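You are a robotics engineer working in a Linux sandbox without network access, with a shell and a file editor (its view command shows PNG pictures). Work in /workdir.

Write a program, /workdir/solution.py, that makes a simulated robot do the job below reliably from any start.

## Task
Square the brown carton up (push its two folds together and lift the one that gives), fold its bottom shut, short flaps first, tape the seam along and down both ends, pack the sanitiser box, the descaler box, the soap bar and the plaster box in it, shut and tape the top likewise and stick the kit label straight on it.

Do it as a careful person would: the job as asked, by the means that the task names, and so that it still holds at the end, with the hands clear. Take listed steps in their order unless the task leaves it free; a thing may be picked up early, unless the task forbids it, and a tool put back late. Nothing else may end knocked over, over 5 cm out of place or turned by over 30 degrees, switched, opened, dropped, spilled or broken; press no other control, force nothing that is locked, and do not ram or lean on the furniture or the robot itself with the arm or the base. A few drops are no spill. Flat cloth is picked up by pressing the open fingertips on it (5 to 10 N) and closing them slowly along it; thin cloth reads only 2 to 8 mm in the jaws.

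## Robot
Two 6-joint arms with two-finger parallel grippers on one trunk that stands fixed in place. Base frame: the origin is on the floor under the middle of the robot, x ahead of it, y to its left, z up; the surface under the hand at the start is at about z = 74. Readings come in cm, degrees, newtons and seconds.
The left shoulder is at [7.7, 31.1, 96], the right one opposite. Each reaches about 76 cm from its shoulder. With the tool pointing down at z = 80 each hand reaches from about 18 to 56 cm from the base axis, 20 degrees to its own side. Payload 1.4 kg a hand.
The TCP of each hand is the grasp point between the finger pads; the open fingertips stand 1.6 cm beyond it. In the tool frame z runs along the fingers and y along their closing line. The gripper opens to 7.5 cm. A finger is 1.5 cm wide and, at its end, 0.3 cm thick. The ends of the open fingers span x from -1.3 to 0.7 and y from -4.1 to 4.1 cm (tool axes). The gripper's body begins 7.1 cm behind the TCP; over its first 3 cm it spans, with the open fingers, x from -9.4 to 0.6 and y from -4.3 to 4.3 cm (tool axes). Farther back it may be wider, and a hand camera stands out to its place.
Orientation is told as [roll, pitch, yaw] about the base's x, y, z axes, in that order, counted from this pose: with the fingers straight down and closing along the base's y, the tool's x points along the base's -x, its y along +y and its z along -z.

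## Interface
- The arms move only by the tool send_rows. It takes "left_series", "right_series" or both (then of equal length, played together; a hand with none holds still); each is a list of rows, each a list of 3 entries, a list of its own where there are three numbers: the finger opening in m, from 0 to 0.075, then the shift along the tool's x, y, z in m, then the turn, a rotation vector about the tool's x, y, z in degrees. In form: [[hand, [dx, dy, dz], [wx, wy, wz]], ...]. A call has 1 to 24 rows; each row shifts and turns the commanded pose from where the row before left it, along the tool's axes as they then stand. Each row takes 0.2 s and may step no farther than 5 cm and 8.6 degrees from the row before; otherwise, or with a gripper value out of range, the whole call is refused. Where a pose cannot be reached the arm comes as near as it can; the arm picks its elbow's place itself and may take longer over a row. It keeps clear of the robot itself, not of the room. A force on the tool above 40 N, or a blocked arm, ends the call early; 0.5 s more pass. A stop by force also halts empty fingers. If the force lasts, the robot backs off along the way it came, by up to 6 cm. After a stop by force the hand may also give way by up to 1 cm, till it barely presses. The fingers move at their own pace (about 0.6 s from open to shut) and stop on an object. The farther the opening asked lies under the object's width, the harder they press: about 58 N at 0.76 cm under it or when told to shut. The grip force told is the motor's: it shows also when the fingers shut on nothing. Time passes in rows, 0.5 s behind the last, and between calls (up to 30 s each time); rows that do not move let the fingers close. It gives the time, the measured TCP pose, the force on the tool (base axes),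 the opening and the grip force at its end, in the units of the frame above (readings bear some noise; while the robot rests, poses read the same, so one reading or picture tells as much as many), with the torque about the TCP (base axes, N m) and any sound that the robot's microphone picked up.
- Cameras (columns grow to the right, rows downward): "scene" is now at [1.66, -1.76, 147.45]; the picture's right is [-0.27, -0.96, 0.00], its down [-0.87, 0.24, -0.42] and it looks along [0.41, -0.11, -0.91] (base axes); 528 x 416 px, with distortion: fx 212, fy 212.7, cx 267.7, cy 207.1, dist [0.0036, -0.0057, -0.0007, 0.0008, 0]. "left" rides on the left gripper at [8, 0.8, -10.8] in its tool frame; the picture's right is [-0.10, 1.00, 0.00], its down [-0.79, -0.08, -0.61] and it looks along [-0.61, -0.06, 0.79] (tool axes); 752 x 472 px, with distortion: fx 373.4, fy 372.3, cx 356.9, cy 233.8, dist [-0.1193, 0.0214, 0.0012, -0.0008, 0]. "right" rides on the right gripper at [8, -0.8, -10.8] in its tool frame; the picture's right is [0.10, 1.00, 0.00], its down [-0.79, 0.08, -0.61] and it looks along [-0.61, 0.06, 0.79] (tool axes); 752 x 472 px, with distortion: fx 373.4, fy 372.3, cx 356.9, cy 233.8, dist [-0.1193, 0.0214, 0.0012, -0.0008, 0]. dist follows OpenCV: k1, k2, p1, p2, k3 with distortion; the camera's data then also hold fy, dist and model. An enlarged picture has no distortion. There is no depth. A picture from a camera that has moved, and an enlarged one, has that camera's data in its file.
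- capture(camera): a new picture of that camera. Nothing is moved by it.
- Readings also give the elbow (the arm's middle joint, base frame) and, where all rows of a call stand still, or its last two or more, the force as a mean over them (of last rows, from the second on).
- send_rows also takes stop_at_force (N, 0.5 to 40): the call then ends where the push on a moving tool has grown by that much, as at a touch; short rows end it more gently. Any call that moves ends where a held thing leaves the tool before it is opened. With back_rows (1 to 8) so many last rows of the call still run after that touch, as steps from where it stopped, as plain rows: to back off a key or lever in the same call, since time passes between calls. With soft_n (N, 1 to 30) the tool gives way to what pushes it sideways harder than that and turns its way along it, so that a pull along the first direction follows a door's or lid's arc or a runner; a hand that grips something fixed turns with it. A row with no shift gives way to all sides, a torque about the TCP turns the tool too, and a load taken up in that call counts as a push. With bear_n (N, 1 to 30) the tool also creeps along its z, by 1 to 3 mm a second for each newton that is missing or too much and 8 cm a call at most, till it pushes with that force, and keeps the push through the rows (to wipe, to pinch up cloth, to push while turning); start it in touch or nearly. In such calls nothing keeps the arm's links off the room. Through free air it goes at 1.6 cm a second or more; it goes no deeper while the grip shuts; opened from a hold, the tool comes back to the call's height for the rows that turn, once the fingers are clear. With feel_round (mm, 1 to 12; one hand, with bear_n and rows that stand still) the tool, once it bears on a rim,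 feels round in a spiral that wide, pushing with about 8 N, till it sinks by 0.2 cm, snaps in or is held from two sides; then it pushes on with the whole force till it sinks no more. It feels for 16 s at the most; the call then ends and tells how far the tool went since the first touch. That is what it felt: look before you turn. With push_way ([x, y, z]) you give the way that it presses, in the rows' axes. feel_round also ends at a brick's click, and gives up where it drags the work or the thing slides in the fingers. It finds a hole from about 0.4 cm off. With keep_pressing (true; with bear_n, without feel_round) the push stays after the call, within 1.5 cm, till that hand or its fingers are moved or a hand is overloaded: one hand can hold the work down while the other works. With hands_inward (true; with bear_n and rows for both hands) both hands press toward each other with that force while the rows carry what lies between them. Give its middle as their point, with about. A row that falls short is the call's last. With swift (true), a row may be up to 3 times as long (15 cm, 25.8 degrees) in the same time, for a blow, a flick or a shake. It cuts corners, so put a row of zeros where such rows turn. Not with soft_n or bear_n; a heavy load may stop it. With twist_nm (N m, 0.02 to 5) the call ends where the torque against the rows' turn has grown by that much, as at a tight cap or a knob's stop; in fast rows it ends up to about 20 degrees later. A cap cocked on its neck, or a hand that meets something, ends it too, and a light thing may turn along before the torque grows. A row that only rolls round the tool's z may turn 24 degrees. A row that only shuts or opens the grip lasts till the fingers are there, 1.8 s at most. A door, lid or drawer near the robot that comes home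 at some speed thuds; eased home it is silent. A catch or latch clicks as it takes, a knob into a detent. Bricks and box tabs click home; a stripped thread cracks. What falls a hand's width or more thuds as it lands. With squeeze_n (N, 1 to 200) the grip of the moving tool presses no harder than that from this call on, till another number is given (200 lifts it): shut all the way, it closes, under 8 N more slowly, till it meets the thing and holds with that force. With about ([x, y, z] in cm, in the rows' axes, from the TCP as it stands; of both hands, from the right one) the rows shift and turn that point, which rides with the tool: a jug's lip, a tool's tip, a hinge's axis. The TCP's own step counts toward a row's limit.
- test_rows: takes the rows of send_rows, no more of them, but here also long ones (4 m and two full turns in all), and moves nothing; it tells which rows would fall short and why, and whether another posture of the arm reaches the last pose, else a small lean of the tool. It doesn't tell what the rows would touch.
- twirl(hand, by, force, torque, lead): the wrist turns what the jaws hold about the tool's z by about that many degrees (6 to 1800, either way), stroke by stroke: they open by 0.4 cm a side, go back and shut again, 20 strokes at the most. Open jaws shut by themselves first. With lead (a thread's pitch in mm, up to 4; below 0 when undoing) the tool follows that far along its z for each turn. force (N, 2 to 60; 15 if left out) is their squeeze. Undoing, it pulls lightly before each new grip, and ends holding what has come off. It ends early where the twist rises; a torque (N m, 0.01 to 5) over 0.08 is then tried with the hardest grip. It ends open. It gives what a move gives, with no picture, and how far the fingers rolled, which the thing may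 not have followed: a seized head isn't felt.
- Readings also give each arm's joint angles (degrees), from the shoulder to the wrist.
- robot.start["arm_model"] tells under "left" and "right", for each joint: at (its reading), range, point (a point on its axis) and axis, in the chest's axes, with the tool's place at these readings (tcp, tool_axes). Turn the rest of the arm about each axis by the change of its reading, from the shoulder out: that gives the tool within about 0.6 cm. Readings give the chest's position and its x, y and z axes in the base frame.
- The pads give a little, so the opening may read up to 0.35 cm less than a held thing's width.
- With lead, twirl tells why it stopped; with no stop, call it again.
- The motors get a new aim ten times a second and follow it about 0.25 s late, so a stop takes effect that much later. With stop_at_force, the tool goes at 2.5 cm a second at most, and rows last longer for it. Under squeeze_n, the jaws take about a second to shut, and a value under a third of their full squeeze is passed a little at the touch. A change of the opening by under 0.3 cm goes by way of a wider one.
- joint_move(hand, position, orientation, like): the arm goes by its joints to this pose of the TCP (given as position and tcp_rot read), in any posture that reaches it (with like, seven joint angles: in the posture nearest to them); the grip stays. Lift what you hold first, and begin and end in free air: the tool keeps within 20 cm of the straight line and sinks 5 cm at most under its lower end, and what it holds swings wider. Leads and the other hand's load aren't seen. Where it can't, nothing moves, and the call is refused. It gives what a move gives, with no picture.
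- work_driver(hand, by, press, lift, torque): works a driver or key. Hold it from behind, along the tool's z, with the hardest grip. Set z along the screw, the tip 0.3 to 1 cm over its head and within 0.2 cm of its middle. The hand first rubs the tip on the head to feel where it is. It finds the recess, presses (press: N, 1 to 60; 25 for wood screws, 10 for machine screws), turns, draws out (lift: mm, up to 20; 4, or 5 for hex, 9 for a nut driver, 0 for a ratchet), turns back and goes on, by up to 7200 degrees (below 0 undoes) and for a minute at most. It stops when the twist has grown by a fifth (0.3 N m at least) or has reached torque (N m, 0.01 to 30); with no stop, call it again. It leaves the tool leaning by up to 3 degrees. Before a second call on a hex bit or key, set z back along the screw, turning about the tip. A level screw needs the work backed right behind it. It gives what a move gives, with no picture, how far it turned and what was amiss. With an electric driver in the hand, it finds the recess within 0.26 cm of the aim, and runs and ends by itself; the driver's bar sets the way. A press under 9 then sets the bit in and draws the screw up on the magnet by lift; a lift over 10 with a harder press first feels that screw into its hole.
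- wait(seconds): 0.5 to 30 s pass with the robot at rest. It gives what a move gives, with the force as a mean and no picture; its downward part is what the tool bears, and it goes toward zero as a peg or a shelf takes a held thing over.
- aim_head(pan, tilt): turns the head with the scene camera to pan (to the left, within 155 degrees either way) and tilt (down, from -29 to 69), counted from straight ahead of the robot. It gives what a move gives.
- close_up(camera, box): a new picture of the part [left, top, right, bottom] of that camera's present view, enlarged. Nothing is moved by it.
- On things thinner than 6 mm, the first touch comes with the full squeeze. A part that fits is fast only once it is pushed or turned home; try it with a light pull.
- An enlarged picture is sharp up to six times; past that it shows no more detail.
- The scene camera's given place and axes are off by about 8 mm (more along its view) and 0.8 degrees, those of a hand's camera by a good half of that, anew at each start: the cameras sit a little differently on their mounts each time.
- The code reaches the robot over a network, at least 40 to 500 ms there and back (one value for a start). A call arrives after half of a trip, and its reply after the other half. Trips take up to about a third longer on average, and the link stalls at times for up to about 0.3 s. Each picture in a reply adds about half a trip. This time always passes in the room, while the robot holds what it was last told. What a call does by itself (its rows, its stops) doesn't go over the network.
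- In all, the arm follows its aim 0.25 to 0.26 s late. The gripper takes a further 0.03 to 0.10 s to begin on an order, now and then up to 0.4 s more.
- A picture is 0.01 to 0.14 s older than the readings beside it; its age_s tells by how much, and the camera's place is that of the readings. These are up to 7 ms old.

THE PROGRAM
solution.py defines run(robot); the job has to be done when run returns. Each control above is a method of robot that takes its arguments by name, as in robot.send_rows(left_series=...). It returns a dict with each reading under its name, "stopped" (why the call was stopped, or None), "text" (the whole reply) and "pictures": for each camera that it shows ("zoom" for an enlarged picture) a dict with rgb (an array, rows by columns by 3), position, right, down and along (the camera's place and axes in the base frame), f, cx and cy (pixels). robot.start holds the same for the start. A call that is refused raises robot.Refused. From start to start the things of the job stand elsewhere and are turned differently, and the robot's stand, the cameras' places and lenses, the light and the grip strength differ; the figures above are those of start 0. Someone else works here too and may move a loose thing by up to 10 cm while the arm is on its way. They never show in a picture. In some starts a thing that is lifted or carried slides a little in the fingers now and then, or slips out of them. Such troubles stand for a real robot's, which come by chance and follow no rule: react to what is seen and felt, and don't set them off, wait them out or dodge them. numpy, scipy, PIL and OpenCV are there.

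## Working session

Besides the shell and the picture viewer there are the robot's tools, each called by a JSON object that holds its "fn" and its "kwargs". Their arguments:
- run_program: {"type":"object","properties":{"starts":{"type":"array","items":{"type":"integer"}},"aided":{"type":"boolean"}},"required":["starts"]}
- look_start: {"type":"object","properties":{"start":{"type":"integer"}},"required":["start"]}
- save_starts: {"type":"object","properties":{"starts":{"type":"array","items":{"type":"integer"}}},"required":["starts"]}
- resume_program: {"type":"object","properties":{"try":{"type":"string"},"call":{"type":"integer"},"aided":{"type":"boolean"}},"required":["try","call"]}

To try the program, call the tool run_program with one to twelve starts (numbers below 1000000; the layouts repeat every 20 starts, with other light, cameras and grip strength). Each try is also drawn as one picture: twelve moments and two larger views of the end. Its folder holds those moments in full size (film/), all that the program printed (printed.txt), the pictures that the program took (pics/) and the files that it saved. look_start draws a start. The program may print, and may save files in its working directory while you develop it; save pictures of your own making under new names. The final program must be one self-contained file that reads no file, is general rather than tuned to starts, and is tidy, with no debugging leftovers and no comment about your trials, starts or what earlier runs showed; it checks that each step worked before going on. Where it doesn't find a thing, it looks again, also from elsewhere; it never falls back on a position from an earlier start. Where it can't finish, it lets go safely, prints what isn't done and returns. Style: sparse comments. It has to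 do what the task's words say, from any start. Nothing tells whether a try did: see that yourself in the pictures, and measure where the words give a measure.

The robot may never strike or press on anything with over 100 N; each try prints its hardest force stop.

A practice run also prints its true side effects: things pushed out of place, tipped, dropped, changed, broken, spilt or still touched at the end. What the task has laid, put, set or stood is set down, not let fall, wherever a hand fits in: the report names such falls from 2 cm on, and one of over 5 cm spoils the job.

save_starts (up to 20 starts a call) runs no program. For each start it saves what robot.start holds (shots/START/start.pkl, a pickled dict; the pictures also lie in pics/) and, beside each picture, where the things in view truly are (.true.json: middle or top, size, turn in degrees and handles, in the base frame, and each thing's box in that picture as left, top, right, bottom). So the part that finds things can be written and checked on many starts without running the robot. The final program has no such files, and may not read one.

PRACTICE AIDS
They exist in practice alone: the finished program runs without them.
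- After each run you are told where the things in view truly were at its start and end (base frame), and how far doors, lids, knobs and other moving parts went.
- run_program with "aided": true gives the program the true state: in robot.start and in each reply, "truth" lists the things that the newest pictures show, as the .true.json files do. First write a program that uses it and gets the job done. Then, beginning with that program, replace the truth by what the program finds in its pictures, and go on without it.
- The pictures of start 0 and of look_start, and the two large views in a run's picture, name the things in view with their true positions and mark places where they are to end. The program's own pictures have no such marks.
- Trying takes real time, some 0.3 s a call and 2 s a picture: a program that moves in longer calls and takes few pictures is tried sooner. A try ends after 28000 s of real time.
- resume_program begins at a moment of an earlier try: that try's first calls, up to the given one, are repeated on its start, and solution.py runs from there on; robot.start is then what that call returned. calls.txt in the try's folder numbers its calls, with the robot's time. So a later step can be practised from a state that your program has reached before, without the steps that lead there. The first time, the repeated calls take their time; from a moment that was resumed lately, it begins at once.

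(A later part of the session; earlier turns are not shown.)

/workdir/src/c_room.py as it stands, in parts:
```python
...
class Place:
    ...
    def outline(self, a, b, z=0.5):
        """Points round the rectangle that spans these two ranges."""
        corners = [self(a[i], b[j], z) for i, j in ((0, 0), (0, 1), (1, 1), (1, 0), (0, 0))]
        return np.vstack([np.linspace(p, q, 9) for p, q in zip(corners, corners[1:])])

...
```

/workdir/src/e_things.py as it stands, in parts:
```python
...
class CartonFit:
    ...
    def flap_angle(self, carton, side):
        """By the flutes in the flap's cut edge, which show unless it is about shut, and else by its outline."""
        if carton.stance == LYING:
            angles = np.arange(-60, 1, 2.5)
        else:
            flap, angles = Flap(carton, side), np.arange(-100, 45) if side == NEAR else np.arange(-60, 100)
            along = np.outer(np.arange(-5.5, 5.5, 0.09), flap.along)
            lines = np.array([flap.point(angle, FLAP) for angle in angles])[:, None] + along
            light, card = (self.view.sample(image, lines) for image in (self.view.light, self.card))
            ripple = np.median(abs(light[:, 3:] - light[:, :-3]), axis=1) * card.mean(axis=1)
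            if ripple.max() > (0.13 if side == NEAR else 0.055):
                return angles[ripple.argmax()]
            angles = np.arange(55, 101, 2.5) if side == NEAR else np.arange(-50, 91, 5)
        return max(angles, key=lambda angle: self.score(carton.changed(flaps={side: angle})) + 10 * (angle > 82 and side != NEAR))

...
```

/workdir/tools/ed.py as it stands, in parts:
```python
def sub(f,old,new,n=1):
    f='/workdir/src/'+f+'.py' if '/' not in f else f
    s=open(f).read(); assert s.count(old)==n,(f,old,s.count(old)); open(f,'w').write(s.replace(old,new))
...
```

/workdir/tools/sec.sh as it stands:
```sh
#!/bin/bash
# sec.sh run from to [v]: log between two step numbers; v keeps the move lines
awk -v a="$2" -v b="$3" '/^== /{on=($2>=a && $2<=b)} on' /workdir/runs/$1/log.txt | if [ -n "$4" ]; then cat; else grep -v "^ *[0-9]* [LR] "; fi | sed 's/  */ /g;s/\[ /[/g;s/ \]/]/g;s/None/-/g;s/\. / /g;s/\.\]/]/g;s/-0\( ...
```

```bash
cd /workdir; PYTHONPATH=tools python - <<'E'
from ed import *
sub('e_things',"""            if ripple.max() > (0.13 if side == NEAR else 0.055):
                return angles[ripple.argmax()]
""","""            best, last = angles[ripple.argmax()], carton.flaps[side]
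            if ripple.max() > (0.13 if side == NEAR else 0.055):
                return best
            if side == NEAR and (last < -30 or last < 30 and best < -55):
                return angles[(ripple * (abs(angles + 74) < 14)).argmax()]
""")
sub('e_things',"which show unless it is about shut, and else by its outline.","which show unless it lies about level, and else by its outline.")
E
cat tools/ed.py; tools/sec.sh 115_start53 17 17 v | cut -c1-200 | head -70
```

```text
def sub(f,old,new,n=1):
    f='/workdir/src/'+f+'.py' if '/' not in f else f
    s=open(f).read(); assert s.count(old)==n,(f,old,s.count(old)); open(f,'w').write(s.replace(old,new))
def span(f,a,b,new):
    f='/workdir/src/'+f+'.py' if '/' not in f else f
    s=open(f).read(); i=s.index(a); j=s.index(b,i) if b else len(s); open(f,'w').write(s[:i]+new+s[j:])
== 17 start_near_flap call 629 t 1364
 see#105 upr [46 -22 -27 93 -67 2 1 0] m=0.90 err [-0.3 -0.2 0] 0.1 87.2 [-65, 0, -1, 1]
 631 R [10.2 -5.5 22.2] err [0.6 -0.1 0] [0 -1 0] F [-2 0 -1] o 4.01 ld 0.8 lw=87 lbf=90 bw=93 fbf=90 bbf=90 C[45.5 -22.3 79.2] -26 up[0 0 1]
 633 R [10.1 -1 14.5] err [0.1 -0.4 -0.1] [0 1 0] F [0 -1 1] o 4.01 ld 1.4 lw=87 lbf=90 bw=93 fbf=90 bbf=90 C[45.5 -22.3 79.2] -26 up[0 0 1]
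 634 R [10.1 -1 14.5] err [0.3 0.1 -0.2] [0 0 0] F [2 -2 0] o 4.01 ld 0.5 lw=87 lbf=90 bw=93 fbf=90 bbf=90 C[45.5 -22.3 79.2] -26 up[0 0 1]
 635 R [10.1 -1 14.5] err [-0.6 -0.6 -0.8] [0 2 0] F [1 0 0] o 4.01 ld 1.0 lw=87 lbf=90 bw=93 fbf=90 bbf=90 C[45.5 -22.3 79.2] -26 up[0 0 1]
 636 R [10.1 -1 14.5] err [-0.4 -0.6 -0.8] [0 2 0] F [3 -1 -1] o 0.26 ld 1.1 lw=87 lbf=90 bw=93 fbf=90 bbf=90 C[45.1 -22.1 79.2] -26 up[0 0 1]
 638 R [10.2 -1 14.5] err [-0.5 -0.6 -0.9] [0 2 0] F [-3 0 1] o 0.26 ld 1.8 lw=87 lbf=90 bw=93 fbf=90 bbf=90 C[45.1 -22.1 79.3] -27 up[0 0 1]
 refit#107 upr [45 -22 -28 92 -67 2 0 0] m=0.90 err [-0.3 -0.2 0] -0.3 87.2 [-, 0, -2, 1]
 641 L [-21.7 0.9 16.7] err [-0.2 0.1 0] [0 0 0] F [-1 2 -1] o 0.0 ld 1.0 lw=87 rtf=-65 lbf=90 bw=93 rw=87 fbf=90 C[45.1 -22 79.2] -27 up[0 0 1]
 642 L [-19.4 0.6 12.4] err [-0.3 0.2 -0.4] [1 0 0] F [-1 2 0] o 0.0 ld 1.0 rtf=-65 lw=87 rw=87 lbf=90 bw=93 fbf=90 C[45.1 -22 79.2] -27 up[0 0 1]
 643 L [-19.4 0.6 12.4] err [0.3 -0.4 0.3] [-1 0 0] F [0 3 1] o 0.0 ld 0.6 rtf=-65 lw=87 rw=87 lbf=90 bw=93 fbf=90 C[45.1 -22 79.2] -27 up[0 0 1]
 644 L [-19.4 0.6 12.4] err [-0.6 0.5 -0.8] [1 0 0] F [1 0 1] o 0.0 ld 0.9 rtf=-65 lw=87 rw=87 lbf=90 bw=93 fbf=90 C[45.1 -22 79.2] -27 up[0 0 1]
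 645 L [-12.2 0.8 16.2] err [2.1 -0.6 2.8] [-5 -5 0] F [-1 2 0] o 0.0 ld 1.4 rtf=-18 lw=87 rw=87 lbf=90 bw=93 fbf=90 C[45.2 -22.2 79.2] -27 up[0 0 1]
 645 R [10.7 -1 14.5] err [-0.7 -0.6 -0.9] [0 3 0] F [0 1 4] o 0.26 ld 3.5
 646 L [-11.2 1.1 16.4] err [1.8 0.1 2.1] [-4 -5 1] F [-2 3 0] o 0.0 ld 1.0 rtf=-18 lw=87 rw=87 lbf=90 bw=93 fbf=90 C[44.6 -21.9 79.2] -27 up[0 0 1]
 646 R [10.7 -1 14.5] err [-1.3 -0.6 -0.9] [1 4 0] F [1 -1 4] o 0.26 ld 4.0
 647 L [-8.3 1.2 15.7] err [0.7 0.4 -0.1] [-1 -2 0] F [-2 4 0] o 0.0 ld 0.9 rtf=-18 lw=87 rw=87 bw=93 lbf=90 rbf=90 C[44.6 -21.9 79.2] -27 up[0 0 1]
 647 R [10.7 -1 14.5] err [-1.3 -0.6 -0.9] [1 4 0] F [1 0 2] o 0.26 ld 3.7
 648 L [-7 1.1 14.5] err [-0.1 0.4 -0.9] [0 1 0] F [-2 4 0] o 0.0 ld 1.6 rtf=-25 lw=87 rw=87 bw=93 rbf=90 lbf=90 C[44.6 -21.9 79.2] -27 up[0 0 1]
 648 R [10.7 -1 14.5] err [-1.2 -0.6 -0.9] [1 4 0] F [1 0 3] o 0.26 ld 3.0
 press l 64 r 4.6 side 0.2 lean 35 f 4.5 [-0.8 -0.4 0] -0.3 87.2 [-25, 0, -4, 1]
 649 L [-12.5 1.1 20] err [-0.3 0.3 -0.5] [1 0 1] F [-1 0 -2] o 0.0 ld 2.0 rtf=-29 lw=87 lbf=90 rw=87 bw=93 fbf=90 C[44.6 -21.9 79.2] -27 up[0 0 1]
 650 L [-12.4 0.2 20.5] err [-0.6 0.1 -0.5] [1 0 -1] F [-2 2 -1] o 0.0 ld 0.7 rtf=-29 lw=87 lbf=90 rw=87 bw=93 fbf=90 C[44.6 -21.9 79.2] -27 up[0 0 1]
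 651 L [-13 0.1 16.8] err [-0.8 0.1 -0.7] [1 1 0] F [1 -2 -1] o 0.0 ld 1.0 rtf=-32 lw=87 rw=87 lbf=90 bw=93 rbf=90 C[44.6 -21.9 79.2] -27 up[0 0 1]
 652 L [-13 0.1 16.8] err [-0.3 0.4 -0.5] [0 0 0] F [-2 2 0] o 0.0 ld 1.2 rtf=-31 lw=87 rw=87 lbf=90 bw=93 rbf=90 C[44.6 -21.9 79.2] -27 up[0 0 1]
 653 L [-13 0.1 16.8] err [-0.1 -0.1 0] [0 0 0] F [-2 2 -1] o 0.0 ld 0.7 rtf=-31 lw=87 rw=87 lbf=90 bw=93 rbf=90 C[44.6 -21.9 79.2] -27 up[0 0 1]
 654 L [-10.6 0.2 16.4] err [0.1 -0.3 0.8] [-1 -1 0] F [-1 2 0] o 0.0 ld 0.9 rtf=-31 lw=87 rw=87 lbf=90 bw=93 rbf=90 C[44.6 -21.9 79.2] -27 up[0 0 1]
 655 L [-8.8 0.3 16] err [2.2 0.1 1.5] [-4 -4 1] F [-2 2 -1] o 0.0 ld 1.1 rtf=-31 lw=87 rw=87 lbf=90 bw=93 rbf=90 C[44.6 -21.9 79.2] -27 up[0 0 1]
 655 R [10.7 -1 14.5] err [-1.3 -0.6 -0.9] [1 4 0] F [3 -2 6] o 0.26 ld 3.9
 656 L [-6.7 0.4 14.4] err [1 0.5 -0.1] [-1 -2 1] F [-2 3 -1] o 0.0 ld 1.1 rtf=-31 lw=87 rw=87 bw=93 rbf=90 lbf=90 C[44.6 -21.9 79.2] -27 up[0 0 1]
 656 R [10.7 -1 14.5] err [-1.2 -0.6 -0.9] [1 4 0] F [-2 0 3] o 0.26 ld 3.1
 657 L [-5.7 0.1 12.3] err [-0.3 0.6 -1.3] [2 0 0] F [-3 4 0] o 0.0 ld 1.2 rtf=-31 rw=87 lw=87 bw=93 rbf=90 bbf=90 C[44.5 -21.8 79.2] -27 up[0 0 1]
 657 R [10.7 -1 14.5] err [-1 -0.6 -0.9] [1 4 0] F [-2 1 4] o 0.26 ld 2.2
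 658 L [-6.5 0 9.5] err [-1.7 1.3 -3] [5 3 0] F [3 -3 0] o 0.0 ld 1.3 rw=87 rbf=90 rtf=-31 lw=87 bw=93 bbf=90 fbf=90 C[44.6 -21.9 79.2] -27 up[0 0 1]
 658 R [10.7 -1 14.5] err [-0.9 -0.8 -0.9] [1 4 0] F [-4 1 4] o 0.26 ld 1.7
 press l 156 r 5.4 side 1.0 lean 27 f 4.5 [-0.8 -0.4 0] -0.3 87.2 [-31, -, -4, 1]
 660 L [-11.1 0.2 19.6] err [-0.1 0.1 -0.3] [0 0 0] F [2 -4 1] o 0.0 ld 1.2 rtf=-31 lw=87 rw=87 lbf=90 bw=93 fbf=90 C[44.6 -21.9 79.2] -27 up[0 0 1]
 662 L [-49.3 51.9 28] err [-0.5 -0.1 -0.2] [0 0 0] F [1 0 1] o 0.0 ld 0.8 ltf=-4 lw=87 lbf=90 bw=93 fbf=90 bbf=90 C[44.5 -22 79.2] -26 up[0 0 1]
 663 R [10.7 -1 14.5] err [-1 -0.6 -0.8] [1 4 0] F [-3 0 1] o 0.26 ld 1.1 ltf=-4 lw=87 lbf=90 bw=93 fbf=90 bbf=90 C[44.5 -21.9 79.2] -26 up[0 0 1]
 664 R [10.7 -1 14.5] err [-0.2 -0.3 -0.7] [1 2 0] F [-2 0 -1] o 3.95 ld 0.3 lw=87 lbf=90 bw=93 fbf=90 bbf=90 C[44.6 -21.9 79.2] -27 up[0 0 1]
 665 R [11 -5.5 22.2] err [0.4 -0.1 -0.3] [0 0 0] F [0 0 0] o 3.95 ld 1.7 lw=87 lbf=90 bw=93 fbf=90 rtf=-31 C[44.6 -21.9 79.2] -27 up[0 0 1]
 666 R [-5.5 -31.2 28] err [0 -0.2 0.1] [0 0 0] F [1 -1 1] o 3.95 ld 0.9 rtf=-31 rw=87 fbf=90 lw=87 rbf=90 C[44.6 -21.9 79.2] -27 up[0 0 1]
 see#108 upr [45 -22 -28 92 -34 2 1 0] m=0.92 err [-0.4 -0.2 0] -0.1 87.3 [-31, 0, -1, 1]
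!! start near flap, try 1: the near flap has not bent inward
 668 L [-49.7 51.7 27.8] err [-0.4 -0.1 -0.2] [0 0 0] F [1 0 2] o 0.0 ld 0.6 rtf=-31 rw=87 fbf=90 lw=87 rbf=90 C[44.6 -21.9 79.2] -27 up[0 0 1]
 668 R [-5 -31.3 28.1] err [-0.1 -0.2 0] [0 0 0] F [1 0 1] o 3.95 ld 0.7
 669 L [-50.1 51.5 27.6] err [-0.4 -0.2 0] [0 0 0] F [2 2 1] o 0.0 ld 0.5 rtf=-31 rw=87 fbf=90 lw=87 rbf=90 C[44.6 -21.9 79.2] -27 up[0 0 1]
 669 R [-5.1 -31.5 28] err [0 -0.3 0] [0 0 0] F [1 0 1] o 3.95 ld 0.7
 670 L [-49.2 51.9 28] err [-0.4 -0.1 -0.1] [0 0 0] F [-1 -1 -2] o 0.0 ld 0.4 rtf=-31 rw=87 fbf=90 lw=87 rbf=90 C[44.6 -21.9 79.2] -27 up[0 0 1]
 see#109 upr [45 -22 -28 93 -33 2 1 0] m=0.92 err [-0.3 -0.2 0] 0.1 87.3 [-31, 0, -1, 1]
 672 R [10.2 -4.5 22.9] err [0.2 -0.1 0] [0 0 0] F [-4 0 -1] o 3.95 ld 0.7 lw=87 lbf=90 bw=93 fbf=90 rtf=-31 C[44.6 -21.9 79.2] -27 up[0 0 1]
 674 R [10.1 -1 14.5] err [0 -0.3 -0.2] [0 1 0] F [0 0 2] o 3.95 ld 1.2 lw=87 lbf=90 bw=93 fbf=90 bbf=90 C[44.6 -21.9 79.2] -26 up[0 0 1]
 675 R [10.1 -1 14.5] err [0.3 0 -0.3] [0 0 -1] F [3 0 0] o 3.95 ld 0.9 lw=87 lbf=90 bw=93 fbf=90 bbf=90 C[44.6 -21.9 79.2] -26 up[0 0 1]
 676 R [10.1 -1 14.5] err [-0.3 -0.1 -0.5] [0 1 0] F [3 0 -1] o 3.95 ld 1.1 lw=87 lbf=90 bw=93 fbf=90 bbf=90 C[44.6 -21.9 79.2] -26 up[0 0 1]
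 677 R [10.1 -1 14.5] err [-0.4 -0.1 -0.5] [0 1 1] F [2 -1 -1] o 0.29 ld 1.1 lw=87 lbf=90 bw=93 fbf=90 bbf=90 C[44.5 -21.8 79.2] -27 up[0 0 1]
 679 R [10.2 -1 14.5] err [-0.3 -0.3 -0.6] [0 1 1] F [-4 0 2] o 0.29 ld 1.9 lw=87 lbf=90 bw=93 fbf=90 bbf=90 C[44.5 -21.8 79.2] -27 up[0 0 1]
 refit#111 upr [45 -22 -29 93 -33 2 0 0] m=0.92 err [-0.4 -0.2 0] 0.1 87.3 [-, 0, -1, 1]
 682 L [-19.6 1.1 19.6] err [-0.2 0.2 0.2] [0 0 0] F [0 3 -1] o 0.0 ld 1.1 lw=87 rtf=-31 lbf=90 bw=93 fbf=90 rw=87 C[44.6 -21.8 79.2] -28 up[0 0 1]
 683 L [-16.7 0.7 15.6] err [-0.5 0 -0.3] [1 0 0] F [-2 3 0] o 0.0 ld 1.2 rtf=-31 lw=87 rw=87 lbf=90 bw=93 fbf=90 C[44.6 -21.8 79.2] -28 up[0 0 1]
 684 L [-16.7 0.7 15.6] err [0.5 -0.3 0.6] [-1 0 0] F [-1 2 1] o 0.0 ld 0.9 rtf=-31 lw=87 rw=87 lbf=90 bw=93 fbf=90 C[44.6 -21.8 79.2] -28 up[0 0 1]
 685 L [-16.7 0.7 15.6] err [-0.6 0.2 -0.6] [1 0 0] F [1 0 2] o 0.0 ld 1.4 rtf=-31 lw=87 rw=87 lbf=90 bw=93 fbf=90 C[44.6 -21.8 79.2] -28 up[0 0 1]
 686 L [-12.2 0.8 16.2] err [1.6 -0.4 2.6] [-4 -4 0] F [-2 2 0] o 0.0 ld 1.1 rtf=-18 lw=87 rw=87 lbf=90 bw=93 fbf=90 C[44.6 -21.8 79.2] -28 up[0 0 1]
 686 R [10.3 -1 14.5] err [-0.6 -0.2 -0.7] [1 2 1] F [0 -1 2] o 0.29 ld 3.7
 687 L [-11.2 1.1 16.4] err [1.9 0.1 1.7] [-3 -4 1] F [-3 2 -1] o 0.0 ld 0.9 rtf=-18 lw=87 rw=87 lbf=90 bw=93 fbf=90 C[44.5 -21.7 79.2] -28 up[0 0 1]
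 687 R [10.3 -1 14.5] err [-0.7 -0.2 -0.7] [1 2 1] F [0 -1 4] o 0.29 ld 4.6
 688 L [-8.2 1.3 15.6] err [0.7 0.3 -0.3] [-1 -1 0] F [-3 3 -1] o 0.0 ld 1.0 rtf=-18 lw=87 rw=87 bw=93 lbf=90 rbf=90 C[43.9 -21.4 79.2] -28 up[0 0 1]
 688 R [10.3 -1 14.5] err [-1.1 -0.3 -0.7] [1 4 1] F [3 -2 5] o 0.29 ld 3.9
 689 L [-7 1.2 14.5] err [0 0.1 -0.9] [0 0 0] F [-2 4 2] o 0.0 ld 1.9 rtf=-23 lw=87 rw=87 bw=93 rbf=90 lbf=90 C[43.9 -21.4 79.2] -28 up[0 0 1]
 689 R [10.3 -1 14.5] err [-1.1 -0.3 -0.7] [1 3 1] F [0 0 4] o 0.29 ld 3.0
```

```bash
cd /workdir; for s in 54 55; do tools/sec.sh 115_start$s 17 18 | cut -c1-220 ; done
```

```text
== 17 start_near_flap call 699 t 1443
 see#100 upr [40 -20 -29 94 -67 1 0 0] m=0.95 err [-0.3 -0.2 0] -0.2 87.2 [-65, 0, -1, 0]
 refit#102 upr [41 -20 -30 93 -67 1 0 0] m=0.95 err [-0.3 -0.2 0] -0.4 87.2 [-, 0, 1, 0]
 press l 63 r 5.1 side -0.0 lean 36 f 4.5 [-0.6 -0.1 0] -0.9 87.2 [-23, 0, 1, 0]
 press l 152 r 5.1 side 0.8 lean 29 f 4.5 [-0.8 -0.1 0] -0.9 87.2 [-30, -, 1, 0]
 see#103 upr [40 -20 -30 93 -32 1 2 0] m=0.95 err [-0.4 -0.2 0] -0.4 87.2 [-30, 0, 0, 0]
!! start near flap, try 1: the near flap has not bent inward
 see#104 upr [40 -20 -31 93 -31 1 2 0] m=0.95 err [-0.4 -0.2 0] -0.1 87.2 [-30, 0, 0, 0]
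 refit#106 upr [40 -19 -33 93 -31 1 0 0] m=0.95 err [-0.4 -0.2 0] -0.1 87.2 [-, 0, -2, 0]
 press l 61 r 5.3 side 0.1 lean 36 f 4.5 [-2.7 -0.7 0] -0.1 87.2 [-12, 0, -7, 0]
 press l 161 r 4.9 side 0.7 lean 27 f 4.5 [-2.4 -0.7 0] -0.1 87.2 [-18, -1, -6, -]
 see#107 upr [39 -19 -33 93 -21 1 1 0] m=0.97 err [-0.4 -0.3 0.1] -0.2 87.2 [-18, -1, -2, 0]
!! start near flap, try 2: the near flap has not bent inward
 see#108 upr [39 -19 -33 92 -22 1 1 0] m=0.97 err [-0.5 -0.3 0.1] -0.2 87.2 [-18, -1, -2, 0]
 refit#110 upr [40 -19 -35 92 -22 1 0 0] m=0.97 err [-0.5 -0.2 0.1] 0.3 87.2 [-18, -1, 0, 0]
 press l 144 r 5.2 side 0.5 lean 31 f 4.5 [-0.7 -0.2 0] -0.5 87.2 [142, -1, -1, -]
 see#111 upr [39 -18 -35 91 72 0 0 0] m=0.97 err [-0.3 -0.2 0] -0.5 87.2 [84, -1, -1, 0]
 settle r3>2 l5>2 l5>3 r4>13 l5>4 l6>2 r4>7 l6>2
== 18 shut_short_flaps call 812 t 1677
 see#112 upr [39 -18 -35 91 72 0 0 0] m=0.97 err [-0.3 -0.2 0] -0.7 87.2 [84, -1, -1, 0]
 refit#114 upr [41 -18 -28 94 72 -15 0 0] m=0.97 err [-0.9 0.4 1] -4.8 87.3 [84, -3, -1, 0]
 824 right SHORT: row 20 (row 20: the arm would meet the other arm; short by 0.4 cm and 1.0 degrees)
 825 right SHORT: row 1 (row 1: the arm would meet the other arm; short by 1.6 cm and 2.0 degrees)
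 826 right SHORT: row 1 (row 1: the arm would meet the other arm; short by 1.9 cm and 0.0 degrees)
 827 right SHORT: row 1 (row 1: the arm would meet the other arm; short by 1.1 cm and 2.0 degrees)
 830 right SHORT: row 1 (row 1: the arm would meet the other arm; short by 2.0 cm and 2.0 degrees)
 831 right SHORT: row 1 (row 1: the arm would meet the other arm; short by 1.5 cm and 1.0 degrees)
 832 right SHORT: row 1 (row 1: the arm would meet the other arm; short by 1.0 cm and 0.0 degrees)
!! shut short flaps, try 1: an arm does not get past the robot itself
 see#115 upr [42 -16 -23 93 75 0 0 0] m=0.93 err [-0.3 -0.2 0.1] -0.5 87.2 [84, -, -1, 0]
 see#117 upr [41 -19 -25 93 78 0 0 0] m=0.95 err [-0.4 -0.2 0.1] -0.0 87.3 [84, -1, -1, 0]
 refit#119 upr [42 -18 -18 92 78 -15 0 0] m=0.95 err [-0.9 -0.3 0.9] -3.8 87.3 [84, -3, -1, 0]
 866 right SHORT: row 1 (row 1: the arm would meet the other arm; short by 0.6 cm and 1.0 degrees)
 867 right SHORT: row 1 (row 1: the arm would meet the other arm; short by 1.8 cm and 0.0 degrees)
 868 right SHORT: row 1 (row 1: the arm would meet the other arm; short by 1.2 cm and 2.0 degrees)
 871 right SHORT: row 1 (row 1: the arm would meet the other arm; short by 2.2 cm and 3.0 degrees)
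 872 right SHORT: row 1 (row 1: the arm would meet the other arm; short by 1.4 cm and 1.0 degrees)
!! shut short flaps, try 2: an arm does not get past the robot itself
 see#120 upr [43 -17 -15 93 80 -2 0 0] m=0.92 err [-0.3 0 0.1] -0.2 - [84, -2, -1, 0]
 see#122 upr [40 -19 -25 93 78 -1 0 0] m=0.95 err [-0.4 -0.1 0.1] 0.2 87.3 [84, -2, -1, 0]
 refit#124 upr [42 -18 -20 93 78 -15 0 0] m=0.95 err [-0.8 -0.2 1] -3.6 87.3 [84, -4, -1, 0]
 906 right SHORT: row 1 (row 1: the arm would meet the other arm; short by 1.5 cm and 1.0 degrees)
 907 right SHORT: row 1 (row 1: the arm would meet the other arm; short by 1.8 cm and 0.0 degrees)
 908 right SHORT: row 1 (row 1: the arm would meet the other arm; short by 1.2 cm and 2.0 degrees)
 911 right SHORT: row 1 (row 1: the arm would meet the other arm; short by 2.2 cm and 3.0 degrees)
 912 right SHORT: row 1 (row 1: the arm would meet the other arm; short by 1.5 cm and 1.0 degrees)
!! shut short flaps, try 3: an arm does not get past the robot itself
GAVE UP 'shut short flaps' failed 3 times
== 17 start_near_flap call 612 t 1273
 see#102 upr [45 -18 -28 92 -72 0 3 0] m=0.94 err [-0.5 -0.2 0.1] -0.1 87.3 [-68, -1, 0, 1]
 refit#104 upr [45 -18 -30 92 -72 0 0 0] m=0.94 err [-0.3 -0.1 0] 0.2 87.3 [-, -1, 0, 1]
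 press l 60 r 5.4 side -0.2 lean 36 f 4.5 [-0.8 -0.2 0] 0.2 87.3 [-19, -1, -2, 1]
 press l 155 r 5.2 side 0.7 lean 29 f 4.5 [-0.9 -0.2 0] 0.2 87.3 [-28, -1, -2, -]
 see#105 upr [45 -18 -30 93 -27 0 1 0] m=0.94 err [-0.5 -0.1 0] -0.1 87.3 [-25, -1, -1, 1]
!! start near flap, try 1: the near flap has not bent inward
 see#106 upr [45 -18 -30 93 -28 0 2 0] m=0.94 err [-0.5 -0.1 0] -0.2 87.3 [-25, -1, -1, 1]
 refit#108 upr [45 -18 -31 93 -28 0 0 0] m=0.94 err [-0.5 -0.1 0] 0.0 87.3 [-, -1, 0, 1]
 press l 57 r 6.3 side -0.3 lean 38 f 4.5 [-0.6 -0.1 0] 0.0 87.3 [60, -1, 0, 1]
 press l 145 r 5.3 side 0.5 lean 31 f 4.5 [-0.5 -0.1 0] 0.0 87.3 [144, -1, -1, -]
 see#109 upr [45 -18 -31 93 90 0 2 0] m=0.95 err [-0.4 -0.1 0] -0.1 87.3 [86, -1, -1, 1]
 settle r6>2 l4>3 l3>3 r5>2 l6>1 l8>5
== 18 shut_short_flaps call 693 t 1431
 see#110 upr [45 -18 -31 93 90 0 2 0] m=0.95 err [-0.4 -0.1 0] -0.1 87.3 [86, -1, -1, 1]
 refit#112 upr [46 -17 -29 93 90 -15 2 0] m=0.95 err [-0.7 0.3 0.4] -2.1 87.3 [86, -9, -1, 1]
 709 right SHORT: row 2 (row 2: the arm would meet the other arm; short by 1.0 cm and 0.0 degrees)
 710 right SHORT: row 1 (row 1: the arm would meet the other arm; short by 0.9 cm and 0.0 degrees)
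 711 right SHORT: row 1 (row 1: the arm would meet the other arm; short by 0.6 cm and 0.0 degrees)
 STOP 713 stopped in row 2 (left hand): the arm was blocked (arm near the other arm); the commanded 
 press r 59 r 4.7 side -0.0 lean 15 f 0.0 [-0.7 0.3 0.4] -1.6 87.3 [86, -10, -1, 1]
!! shut short flaps, try 1: a move was stopped: stopped in row 2 (left hand): the arm was blocked (arm near the other arm); the commanded pose is now the measured one
 see#113 upr [46 -17 -26 92 90 0 1 0] m=0.96 err [-0.3 -0.2 0] 0.1 - [85, -, -1, 1]
 refit#115 upr [47 -16 -24 92 90 -15 1 0] m=0.96 err [-0.5 -0.1 0.3] -1.2 87.3 [85, -10, -1, 1]
 738 right SHORT: row 1 (row 1: the arm would meet the other arm; short by 1.3 cm and 1.0 degrees)
 739 right SHORT: row 1 (row 1: the arm would meet the other arm; short by 1.0 cm and 0.0 degrees)
 740 right SHORT: row 1 (row 1: the arm would meet the other arm; short by 0.9 cm and 0.0 degrees)
 741 right SHORT: row 1 (row 1: the arm would meet the other arm; short by 0.4 cm and 0.0 degrees)
 742 right SHORT: row 2 (row 2: the arm would meet the other arm; short by 0.4 cm and 0.0 degrees)
 press r 55 r 5.4 side -0.3 lean 17 f 12.0 [-0.5 0 0.4] -1.2 87.3 [85, -10, -1, 0]
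!! shut short flaps, try 2: a flap does not give
 see#116 upr [47 -16 -21 92 90 0 1 0] m=0.95 err [-0.4 -0.1 0] -0.5 - [85, -, -1, 0]
 see#118 upr [44 -17 -22 92 90 2 1 0] m=0.95 err [-0.3 0 0.1] -0.1 87.3 [85, 1, -1, 0]
 refit#120 upr [45 -17 -20 93 90 -15 1 0] m=0.95 err [-0.5 -0.2 0.3] -1.7 87.3 [85, -10, -1, 0]
 795 right SHORT: row 1 (row 1: the arm would meet the other arm; short by 1.9 cm and 1.0 degrees)
 796 right SHORT: row 1 (row 1: the arm would meet the other arm; short by 0.8 cm and 0.0 degrees)
 797 right SHORT: row 1 (row 1: the arm would meet the other arm; short by 1.0 cm and 1.0 degrees)
!! shut short flaps, try 3: an arm does not get past the robot itself
GAVE UP 'shut short flaps' failed 3 times
```

```bash
cd /workdir; cat src/b_motion.py src/c_room.py
```

```text
Way = namedtuple('Way', 'p R force torque grip', defaults=(None, ZERO, ZERO, None))


def tip(point, R, force=ZERO, grip=None):
    """The way that has the fingertips at a point, pressing with a force."""
    reach = 1.4 * R[:, 2]
    return Way(point - reach, R, force, np.cross(reach, force), grip)


def lean(toward, angle, x):
    """Tool axes that point down, the fingertips ahead toward one side by this angle."""
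    return frame(unit(toward) * sin(angle) - Z * cos(angle), x)


def raised(way, by):
    return way._replace(p=way.p + by * Z)


class Hand:
    """What one hand was last told: the pose it should have and the command that leads it there."""

    MOST_LEAD = 10.6

    def __init__(self, name, reading):
        self.name = name
        self.arm = self.motors = Arm(name)
        self.grip = float(np.clip(reading[name + '_opening'], 0, 7.5))
        self.most_lead = self.MOST_LEAD
        self.read(reading)
        self.rest()
        self.adrift = True

    def read(self, reading):
        self.told = (vec(*reading[self.name + '_position']),
                     Rotation.from_euler('xyz', reading[self.name + '_tcp_rot'], degrees=True).as_matrix() @ DOWN)
        self.q = self.motors.solve(*self.told)[0] + self.arm.offsets
        self.p, self.R = self.arm.pose(self.q)
        self.force = vec(*reading[self.name + '_force'])
        self.opening = reading[self.name + '_opening']

    @property
    def fingertip(self):
        return self.p + 1.4 * self.R[:, 2]

    def rest(self):
        self.goal = Way(self.p, self.R, grip=self.grip)
        self.command = self.told
        self.lead = np.zeros(6)

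    def swing(self, *ways):
        """Ways that lead through the given ones by even turns of the joints."""
        out, last = [], self.goal
        for way in ways:
            way = self.complete(way, last)
            a, b = (self.arm.solve(w.p, w.R)[0] for w in (last, way))
            count = 1 + int(abs(b - a).max() / 10)
            for k in range(1, count):
                p, R = self.arm.pose(a + (b - a) * k / count)
                out.append(between(last, way, k / count)._replace(p=p, R=R))
            out.append(way)
            last = way
        return out

    def complete(self, way, before):
        return Way(np.asarray(way.p, float), before.R if way.R is None else way.R, np.asarray(way.force, float),
                   np.asarray(way.torque, float), before.grip if way.grip is None else way.grip)

    def aim(self, way, q, lead=0.0):
        """The joints' aims that bring the hand to a way."""
        give = lead + self.arm.deflection(q, np.r_[way.force, way.torque])
        return q + give * min(1, self.most_lead / (norm(self.arm.pose(q + give)[0] - way.p) + 1e-6))

    def commands(self, ways):
        """Commanded poses for these ways, with the joints' give and friction allowed for."""
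        arm, lead, out = self.arm, self.lead, []
        last = arm.solve(self.goal.p, self.goal.R)[0]
        for way in ways:
            q, room = arm.solve(way.p, way.R)
            if room < (-2 if way is ways[-1] else -20):
                raise Trouble(f'the {self.name} hand cannot reach {way.p.round()}')
            friction = arm.friction(q)
            lead = np.clip(lead + 3 * (q - last), np.minimum(lead, -friction), np.maximum(lead, friction))
            aim = np.clip(self.aim(way, q, lead) - arm.offsets, arm.LOW + 0.5, arm.HIGH - 0.5)
            aim[2] = max(aim[2], arm.BEND + 8)
            out.append((way, self.motors.pose(aim), lead))
            last = q
        return out


def between(a, b, t):
    return Way(a.p + t * (b.p - a.p), a.R @ rot(t * rotvec(a.R.T @ b.R)), a.force + t * (b.force - a.force),
               a.torque + t * (b.torque - a.torque), b.grip)


class Body:
    """The robot with both hands."""

    def __init__(self, robot):
        self.robot = robot
        self.hands = {name: Hand(name, robot.start) for name in HANDS}
        self.left, self.right = self.hands[LEFT], self.hands[RIGHT]
        self.reply = robot.start
        self.sounds = ''

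    def call(self, control, **arguments):
        try:
            self.reply = getattr(self.robot, control)(**arguments)
        except self.robot.Refused as refusal:
            raise Trouble(f'{control} was refused: {refusal}') from None
        self.sounds += ''.join(line for line in self.reply['text'].splitlines() if line.startswith('heard'))
        for hand in self.hands.values():
            if hand.name + '_position' in self.reply:
                hand.read(self.reply)
        return self.reply

    def move(self, step=3.0, hold=0, **tracks):
        """Leads the hands named through their ways, in step with each other."""
        options = {key: tracks.pop(key) for key in list(tracks) if key not in HANDS}
        tracks = {name: [ways] if isinstance(ways, Way) else list(ways) for name, ways in tracks.items()}
        dense = {name: [] for name in tracks}
        last = {name: self.hands[name].goal for name in tracks}
        for i in range(max(map(len, tracks.values()))):
            goal = {name: self.hands[name].complete(ways[min(i, len(ways) - 1)], last[name])
                    for name, ways in tracks.items()}
            count = 1 + int(max(max(norm(goal[n].p - last[n].p), norm(rotvec(last[n].R.T @ goal[n].R)) / 2,
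                                    norm(goal[n].force - last[n].force) / 2) for n in tracks) / step)
            for name in tracks:
                dense[name] += [between(last[name], goal[name], (k + 1) / count) for k in range(count)]
                self.hands[name].grip = goal[name].grip
            last = goal
        goals = {name: last.get(name, hand.goal) for name, hand in self.hands.items()}
        if self.play({name: self.hands[name].commands(ways + ways[-1:] * hold) for name, ways in dense.items()}, **options):
            return
        stop = self.reply['stopped']
        hand = self.left if LEFT in stop else self.right
        goal = goals[hand.name]
        if 'blocked' not in stop or norm(goal.force) < 7 or norm(goal.p - hand.p) > 2.5 or hand.most_lead < 5:
            raise Trouble(f'a move was stopped: {stop}')
        # A hand that presses too hard counts as blocked, and both hands go slack: press again, more lightly.
        hand.most_lead *= 0.86
        self.move(step=1.5, **goals)

    def play(self, plans, **options):
        """Sends the commands as rows, and tells whether all of them were played."""
        rows = {name: [] for name in plans}
        pose = {name: self.hands[name].command for name in plans}
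        for entries in zip(*plans.values()):
            steps = {name: (entry[1][0] - pose[name][0], rotvec(pose[name][1].T @ entry[1][1]))
                     for name, entry in zip(plans, entries)}
            parts = 1 + int(max(max(norm(shift) / 4.9, norm(turn) / 8.4) for shift, turn in steps.values()))
            for name, (way, _, lead) in zip(plans, entries):
                shift, turn = steps[name][0] / parts, steps[name][1] / parts
                for _ in range(parts):
                    p, R = pose[name]
                    pose[name] = (p + shift, R @ rot(turn))
                    rows[name].append(([way.grip / 100, (R.T @ shift / 100).tolist(), turn.tolist()],
                                       way, pose[name], lead))
        missed = 0.0
        while any(rows.values()):
            reply = self.call('send_rows', **{name + '_series': [entry[0] for entry in entries[:24]]
                                              for name, entries in rows.items()}, **options)
            # A row that falls short is the last one of its call.
            shorts = re.findall(r'(left|right) hand out of reach.*?row (\d+).*?short by ([\d.]+) cm and ([\d.]+)', reply['text'])
            played = min([24] + [int(row) for _, row, _, _ in shorts])
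            for name, entries in rows.items():
                hand = self.hands[name]
                _, hand.goal, hand.command, hand.lead = entries[:played][-1]
                del entries[:played]
            if reply['stopped']:
                for hand in self.hands.values():
                    hand.rest()
                    hand.adrift = True
                return False
            for name, _, shift, turn in shorts:
                self.hands[name].adrift = True
                missed += max(float(shift), float(turn) / 4)
            if missed > 3.5:
                raise Trouble('an arm does not get past the robot itself')
        return True

    def align(self, name):
        """A stop leaves the command only roughly known; a move by the joints, in free air, sets it anew."""
        hand = self.hands[name]
        if hand.adrift or norm(hand.p - hand.goal.p) > 2:
            p, R = hand.command
            angles = Rotation.from_matrix(R @ DOWN).as_euler('xyz', degrees=True)
            self.call('joint_move', hand=name, position=p.tolist(), orientation=angles.tolist(),
                      like=np.insert(hand.motors.solve(p, R)[0], 2, 0).tolist())
            hand.adrift = False

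    def touch(self, name, way, force=6):
        """Goes toward a way until the hand meets something, and tells whether it did."""
        try:
            self.move(step=0.3, stop_at_force=force, **{name: way})
        except Trouble:
            if not self.reply.get('stopped'):
                raise
        return bool(self.reply['stopped'])

    def settle(self, *names, within=0.2, tries=2):
        """In free air: takes out what friction has left between the hands and their goals."""
        for _ in range(tries):
            off = [hand for hand in map(self.hands.get, names) if norm(hand.p - hand.goal.p) > within]
            if not off:
                break
            for hand in off:
                error, friction = hand.arm.solve(hand.goal.p, hand.goal.R)[0] - hand.q, hand.arm.friction(hand.q)
                pull = hand.lead + error
                enough = np.sign(error) * np.clip(abs(pull), 0.85 * friction, 2.5)
                hand.lead = np.where(abs(error) > np.where(pull * error > 0, 0.1, 0.25) * friction, enough, hand.lead)
            self.move(hold=1, **{hand.name: hand.goal._replace(grip=None) for hand in off})

    def set_grip(self, name, opening, **options):
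        self.move(hold=3, **{name: self.hands[name].goal._replace(grip=opening)}, **options)


# ---------------------------------------------------------------- room

TABLE = 74.0
Block = namedtuple('Block', 'centre R half')


class Place:
    """A frame on the table: u ahead along its yaw, v to the left of that."""

    def __init__(self, origin, yaw):
        self.o = vec(origin[0], origin[1], TABLE)
        self.yaw = float(yaw)
        self.R = Rz(yaw)
        self.u, self.v = self.R[:, 0], self.R[:, 1]

    def __call__(self, a, b, z=0.0):
        return self.o + a * self.u + b * self.v + z * Z

    def local(self, p):
        return (np.asarray(p, float) - self.o) @ self.R

    def outline(self, a, b, z=0.5):
        """Points round the rectangle that spans these two ranges."""
        corners = [self(a[i], b[j], z) for i, j in ((0, 0), (0, 1), (1, 1), (1, 0), (0, 0))]
        return np.vstack([np.linspace(p, q, 9) for p, q in zip(corners, corners[1:])])

    def toward(self, other, t):
        return Place(self.o + t * (other.o - self.o), self.yaw + t * wrap(other.yaw - self.yaw))

    def block(self, a, b, z):
        """The block that spans these three ranges."""
        low, high = np.array([a, b, z], float).T
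        return Block(self(*(low + high) / 2), self.R, (high - low) / 2)


def gaps(balls, blocks):
    """How far each block is from the nearest ball (x, y, z, radius)."""
    centres, axes, halves = (np.array(part) for part in zip(*blocks))
    out = abs((balls[None, :, :3] - centres[:, None]) @ axes) - halves[:, None]
    return (np.linalg.norm(np.maximum(out, 0), axis=2) + np.minimum(out.max(axis=2), 0) - balls[:, 3]).min(axis=1)


def prefer(options, cost_of, ease_of, enough=5):
    """The option with the most ease, which counts up to what is enough, for its cost."""
    best = (-np.inf, None)
    for option in sorted(options, key=cost_of):
        if enough - cost_of(option) > best[0]:
            best = max(best, (min(enough, ease_of(option)) - cost_of(option), option), key=lambda pair: pair[0])
    return best[1]


class Mover(Body):
    """The robot among the things that it knows of."""

    FINGER = np.array([(x, r, z, r) for z, r, back in ((1.1, 0.35, -0.6), (-0.8, 0.45, -2.4), (-2.6, 0.7, -4.2),
                                                       (-4.4, 0.95, -6.2), (-6.2, 1.2, -9.8))
                       for x in np.linspace(0.6 - r, back + r, 2 + int(-back / 3))])
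    PALM = np.array([(x, y, -8.2, 1.9) for x in (-8.3, -4.6, -1) for y in (-3, 0, 3)]
                    + [(-4.6, 0, -12.5, 3.3), (1, 0, -12.6, 0.9), (4.5, 0, -12.6, 0.9), (8.2, 0, -12.3, 2)])
    DETOURS = [vec(*lift, 0, 0, 0) for lift in ((0, -12, 0), (0, -25, 5), (-20, -12, 0), (-35, -25, 10), (0, -30, 25))]

    def __init__(self, robot):
        super().__init__(robot)
        self.things = {'table': [Block(vec(60, 0, TABLE - 20), np.eye(3), vec(60, 150, 20))],
                       'stand': [Block(vec(0, 0, 86), np.eye(3), vec(14.3, 60, 3.5)),
                                 Block(vec(0, 0, 120), np.eye(3), vec(4, 4, 40))]}
        self.loads = {name: np.zeros((0, 4)) for name in HANDS}

    def blocks(self, skip=()):
        return [block for key, blocks in self.things.items() if key not in skip for block in blocks]

    def gap(self, points, skip=()):
        """How near these points come to a thing that is on or by the table."""
        points = np.reshape(points, (-1, 3))
        return gaps(np.c_[points, np.zeros(len(points))], self.blocks(('table', *skip))).min()

    def balls(self, name, q, grip):
        (_, elbow, bend, wrist, p), R = self.hands[name].arm.chain(q)
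        finger = self.FINGER + vec(0, grip / 2, 0, 0)
        hand = np.vstack([finger, finger * vec(1, -1, 1, 1), self.PALM, self.loads[name]])
        hand[:, :3] = p + hand[:, :3] @ R.T
        motor = wrist + 4.5 * np.cross(unit(wrist - bend), Rz(self.hands[name].arm.side * q[0]) @ Y)
        arm = [np.r_[wrist, 4.5], np.r_[motor, 4], np.r_[bend, 5]]
        arm += [np.r_[bend + t * (elbow - bend), 4.2] for t in (0.25, 0.5, 0.75, 1)]
        return np.vstack([hand, arm])

    def clearance(self, name, qs, grip, skip=(), beside=None):
        """The gaps from an arm in these postures to each block and to the other arm, where that stands or will."""
        balls = np.vstack([self.balls(name, q, grip) for q in qs])
        found = gaps(balls, self.blocks(skip))
        if 'arm' in skip:
            return found
        other = self.hands[OTHER[name]]
        way = other.complete(beside or other.goal, other.goal)
        theirs = self.balls(other.name, other.arm.solve(way.p, way.R)[0], way.grip)
        return np.r_[found, (distance.cdist(balls[:, :3], theirs[:, :3]) - balls[:, 3:] - theirs[:, 3]).min() - 2]

    def apart(self, lefts, rights):
        """The gap between the arms as they are commanded for these ways; below 0 the robot holds them back."""
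        a, b = (np.vstack([self.balls(hand.name, hand.aim(way, hand.arm.solve(way.p, way.R)[0]), way.grip or 0)
                           for way in ways]) for hand, ways in ((self.left, lefts), (self.right, rights)))
        return (distance.cdist(a[:, :3], b[:, :3]) - a[:, 3:] - b[:, 3]).min() + 0.5

    def ease(self, name, ways, skip=(), beside=None):
        """How freely a hand can take these ways: its joints' room in degrees, or five for each cm of gap."""
        hand = self.hands[name]
        qs, rooms = zip(*[hand.arm.solve(way.p, way.R) for way in ways])
        if min(rooms) < -5:
            return min(rooms) - 50
        return min(14, *rooms, 5 * self.clearance(name, qs, max(way.grip or 0 for way in ways), skip, beside).min())

    def choose(self, name, options, ways_of, skip=(), beside=None):
        return max(options, key=lambda option: self.ease(name, ways_of(option), skip, beside))

    def route(self, name, way, skip=()):
        """Ways from where the hand is to this one, round whatever is between."""
        hand = self.hands[name]
        arm, way = hand.arm, hand.complete(way, hand.goal)
        first, last = (arm.solve(w.p, w.R)[0] for w in (hand.goal, way))
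        grip = max(way.grip, hand.opening)
        wanted = np.minimum(3.5, self.clearance(name, [first, last], grip, skip)) - 0.3

        def detours(q):
            p, R = arm.pose(q)
            lifts = [lifted for lifted, room in (arm.solve(p + by * Z, R) for by in (7, 15)) if room > 1]
            return [[]] + [[via] for via in lifts + [np.clip(q + d, arm.LOW + 4, arm.HIGH - 4) for d in self.DETOURS]]
        paths = [[first, *a, *b, last] for a in detours(first) for b in detours(last)]
        best = (-np.inf, None)
        for path in sorted(paths, key=lambda path: abs(np.diff(path, axis=0))[:, :3].sum()):
            qs = [q for a, b in zip(path, path[1:]) for q in np.linspace(a, b, 2 + int(abs(b - a).max() / 3))]
            best = max(best, ((self.clearance(name, qs, grip, skip) - wanted).min(), path), key=lambda pair: pair[0])
            if best[0] >= 0:
                break
        return hand.swing(*[Way(*arm.pose(q), way.force, way.torque, way.grip) for q in best[1][1:-1]], way)

    def travel(self, name, way, skip=(), **options):
        self.move(**{name: self.route(name, way, skip)}, **options)
```

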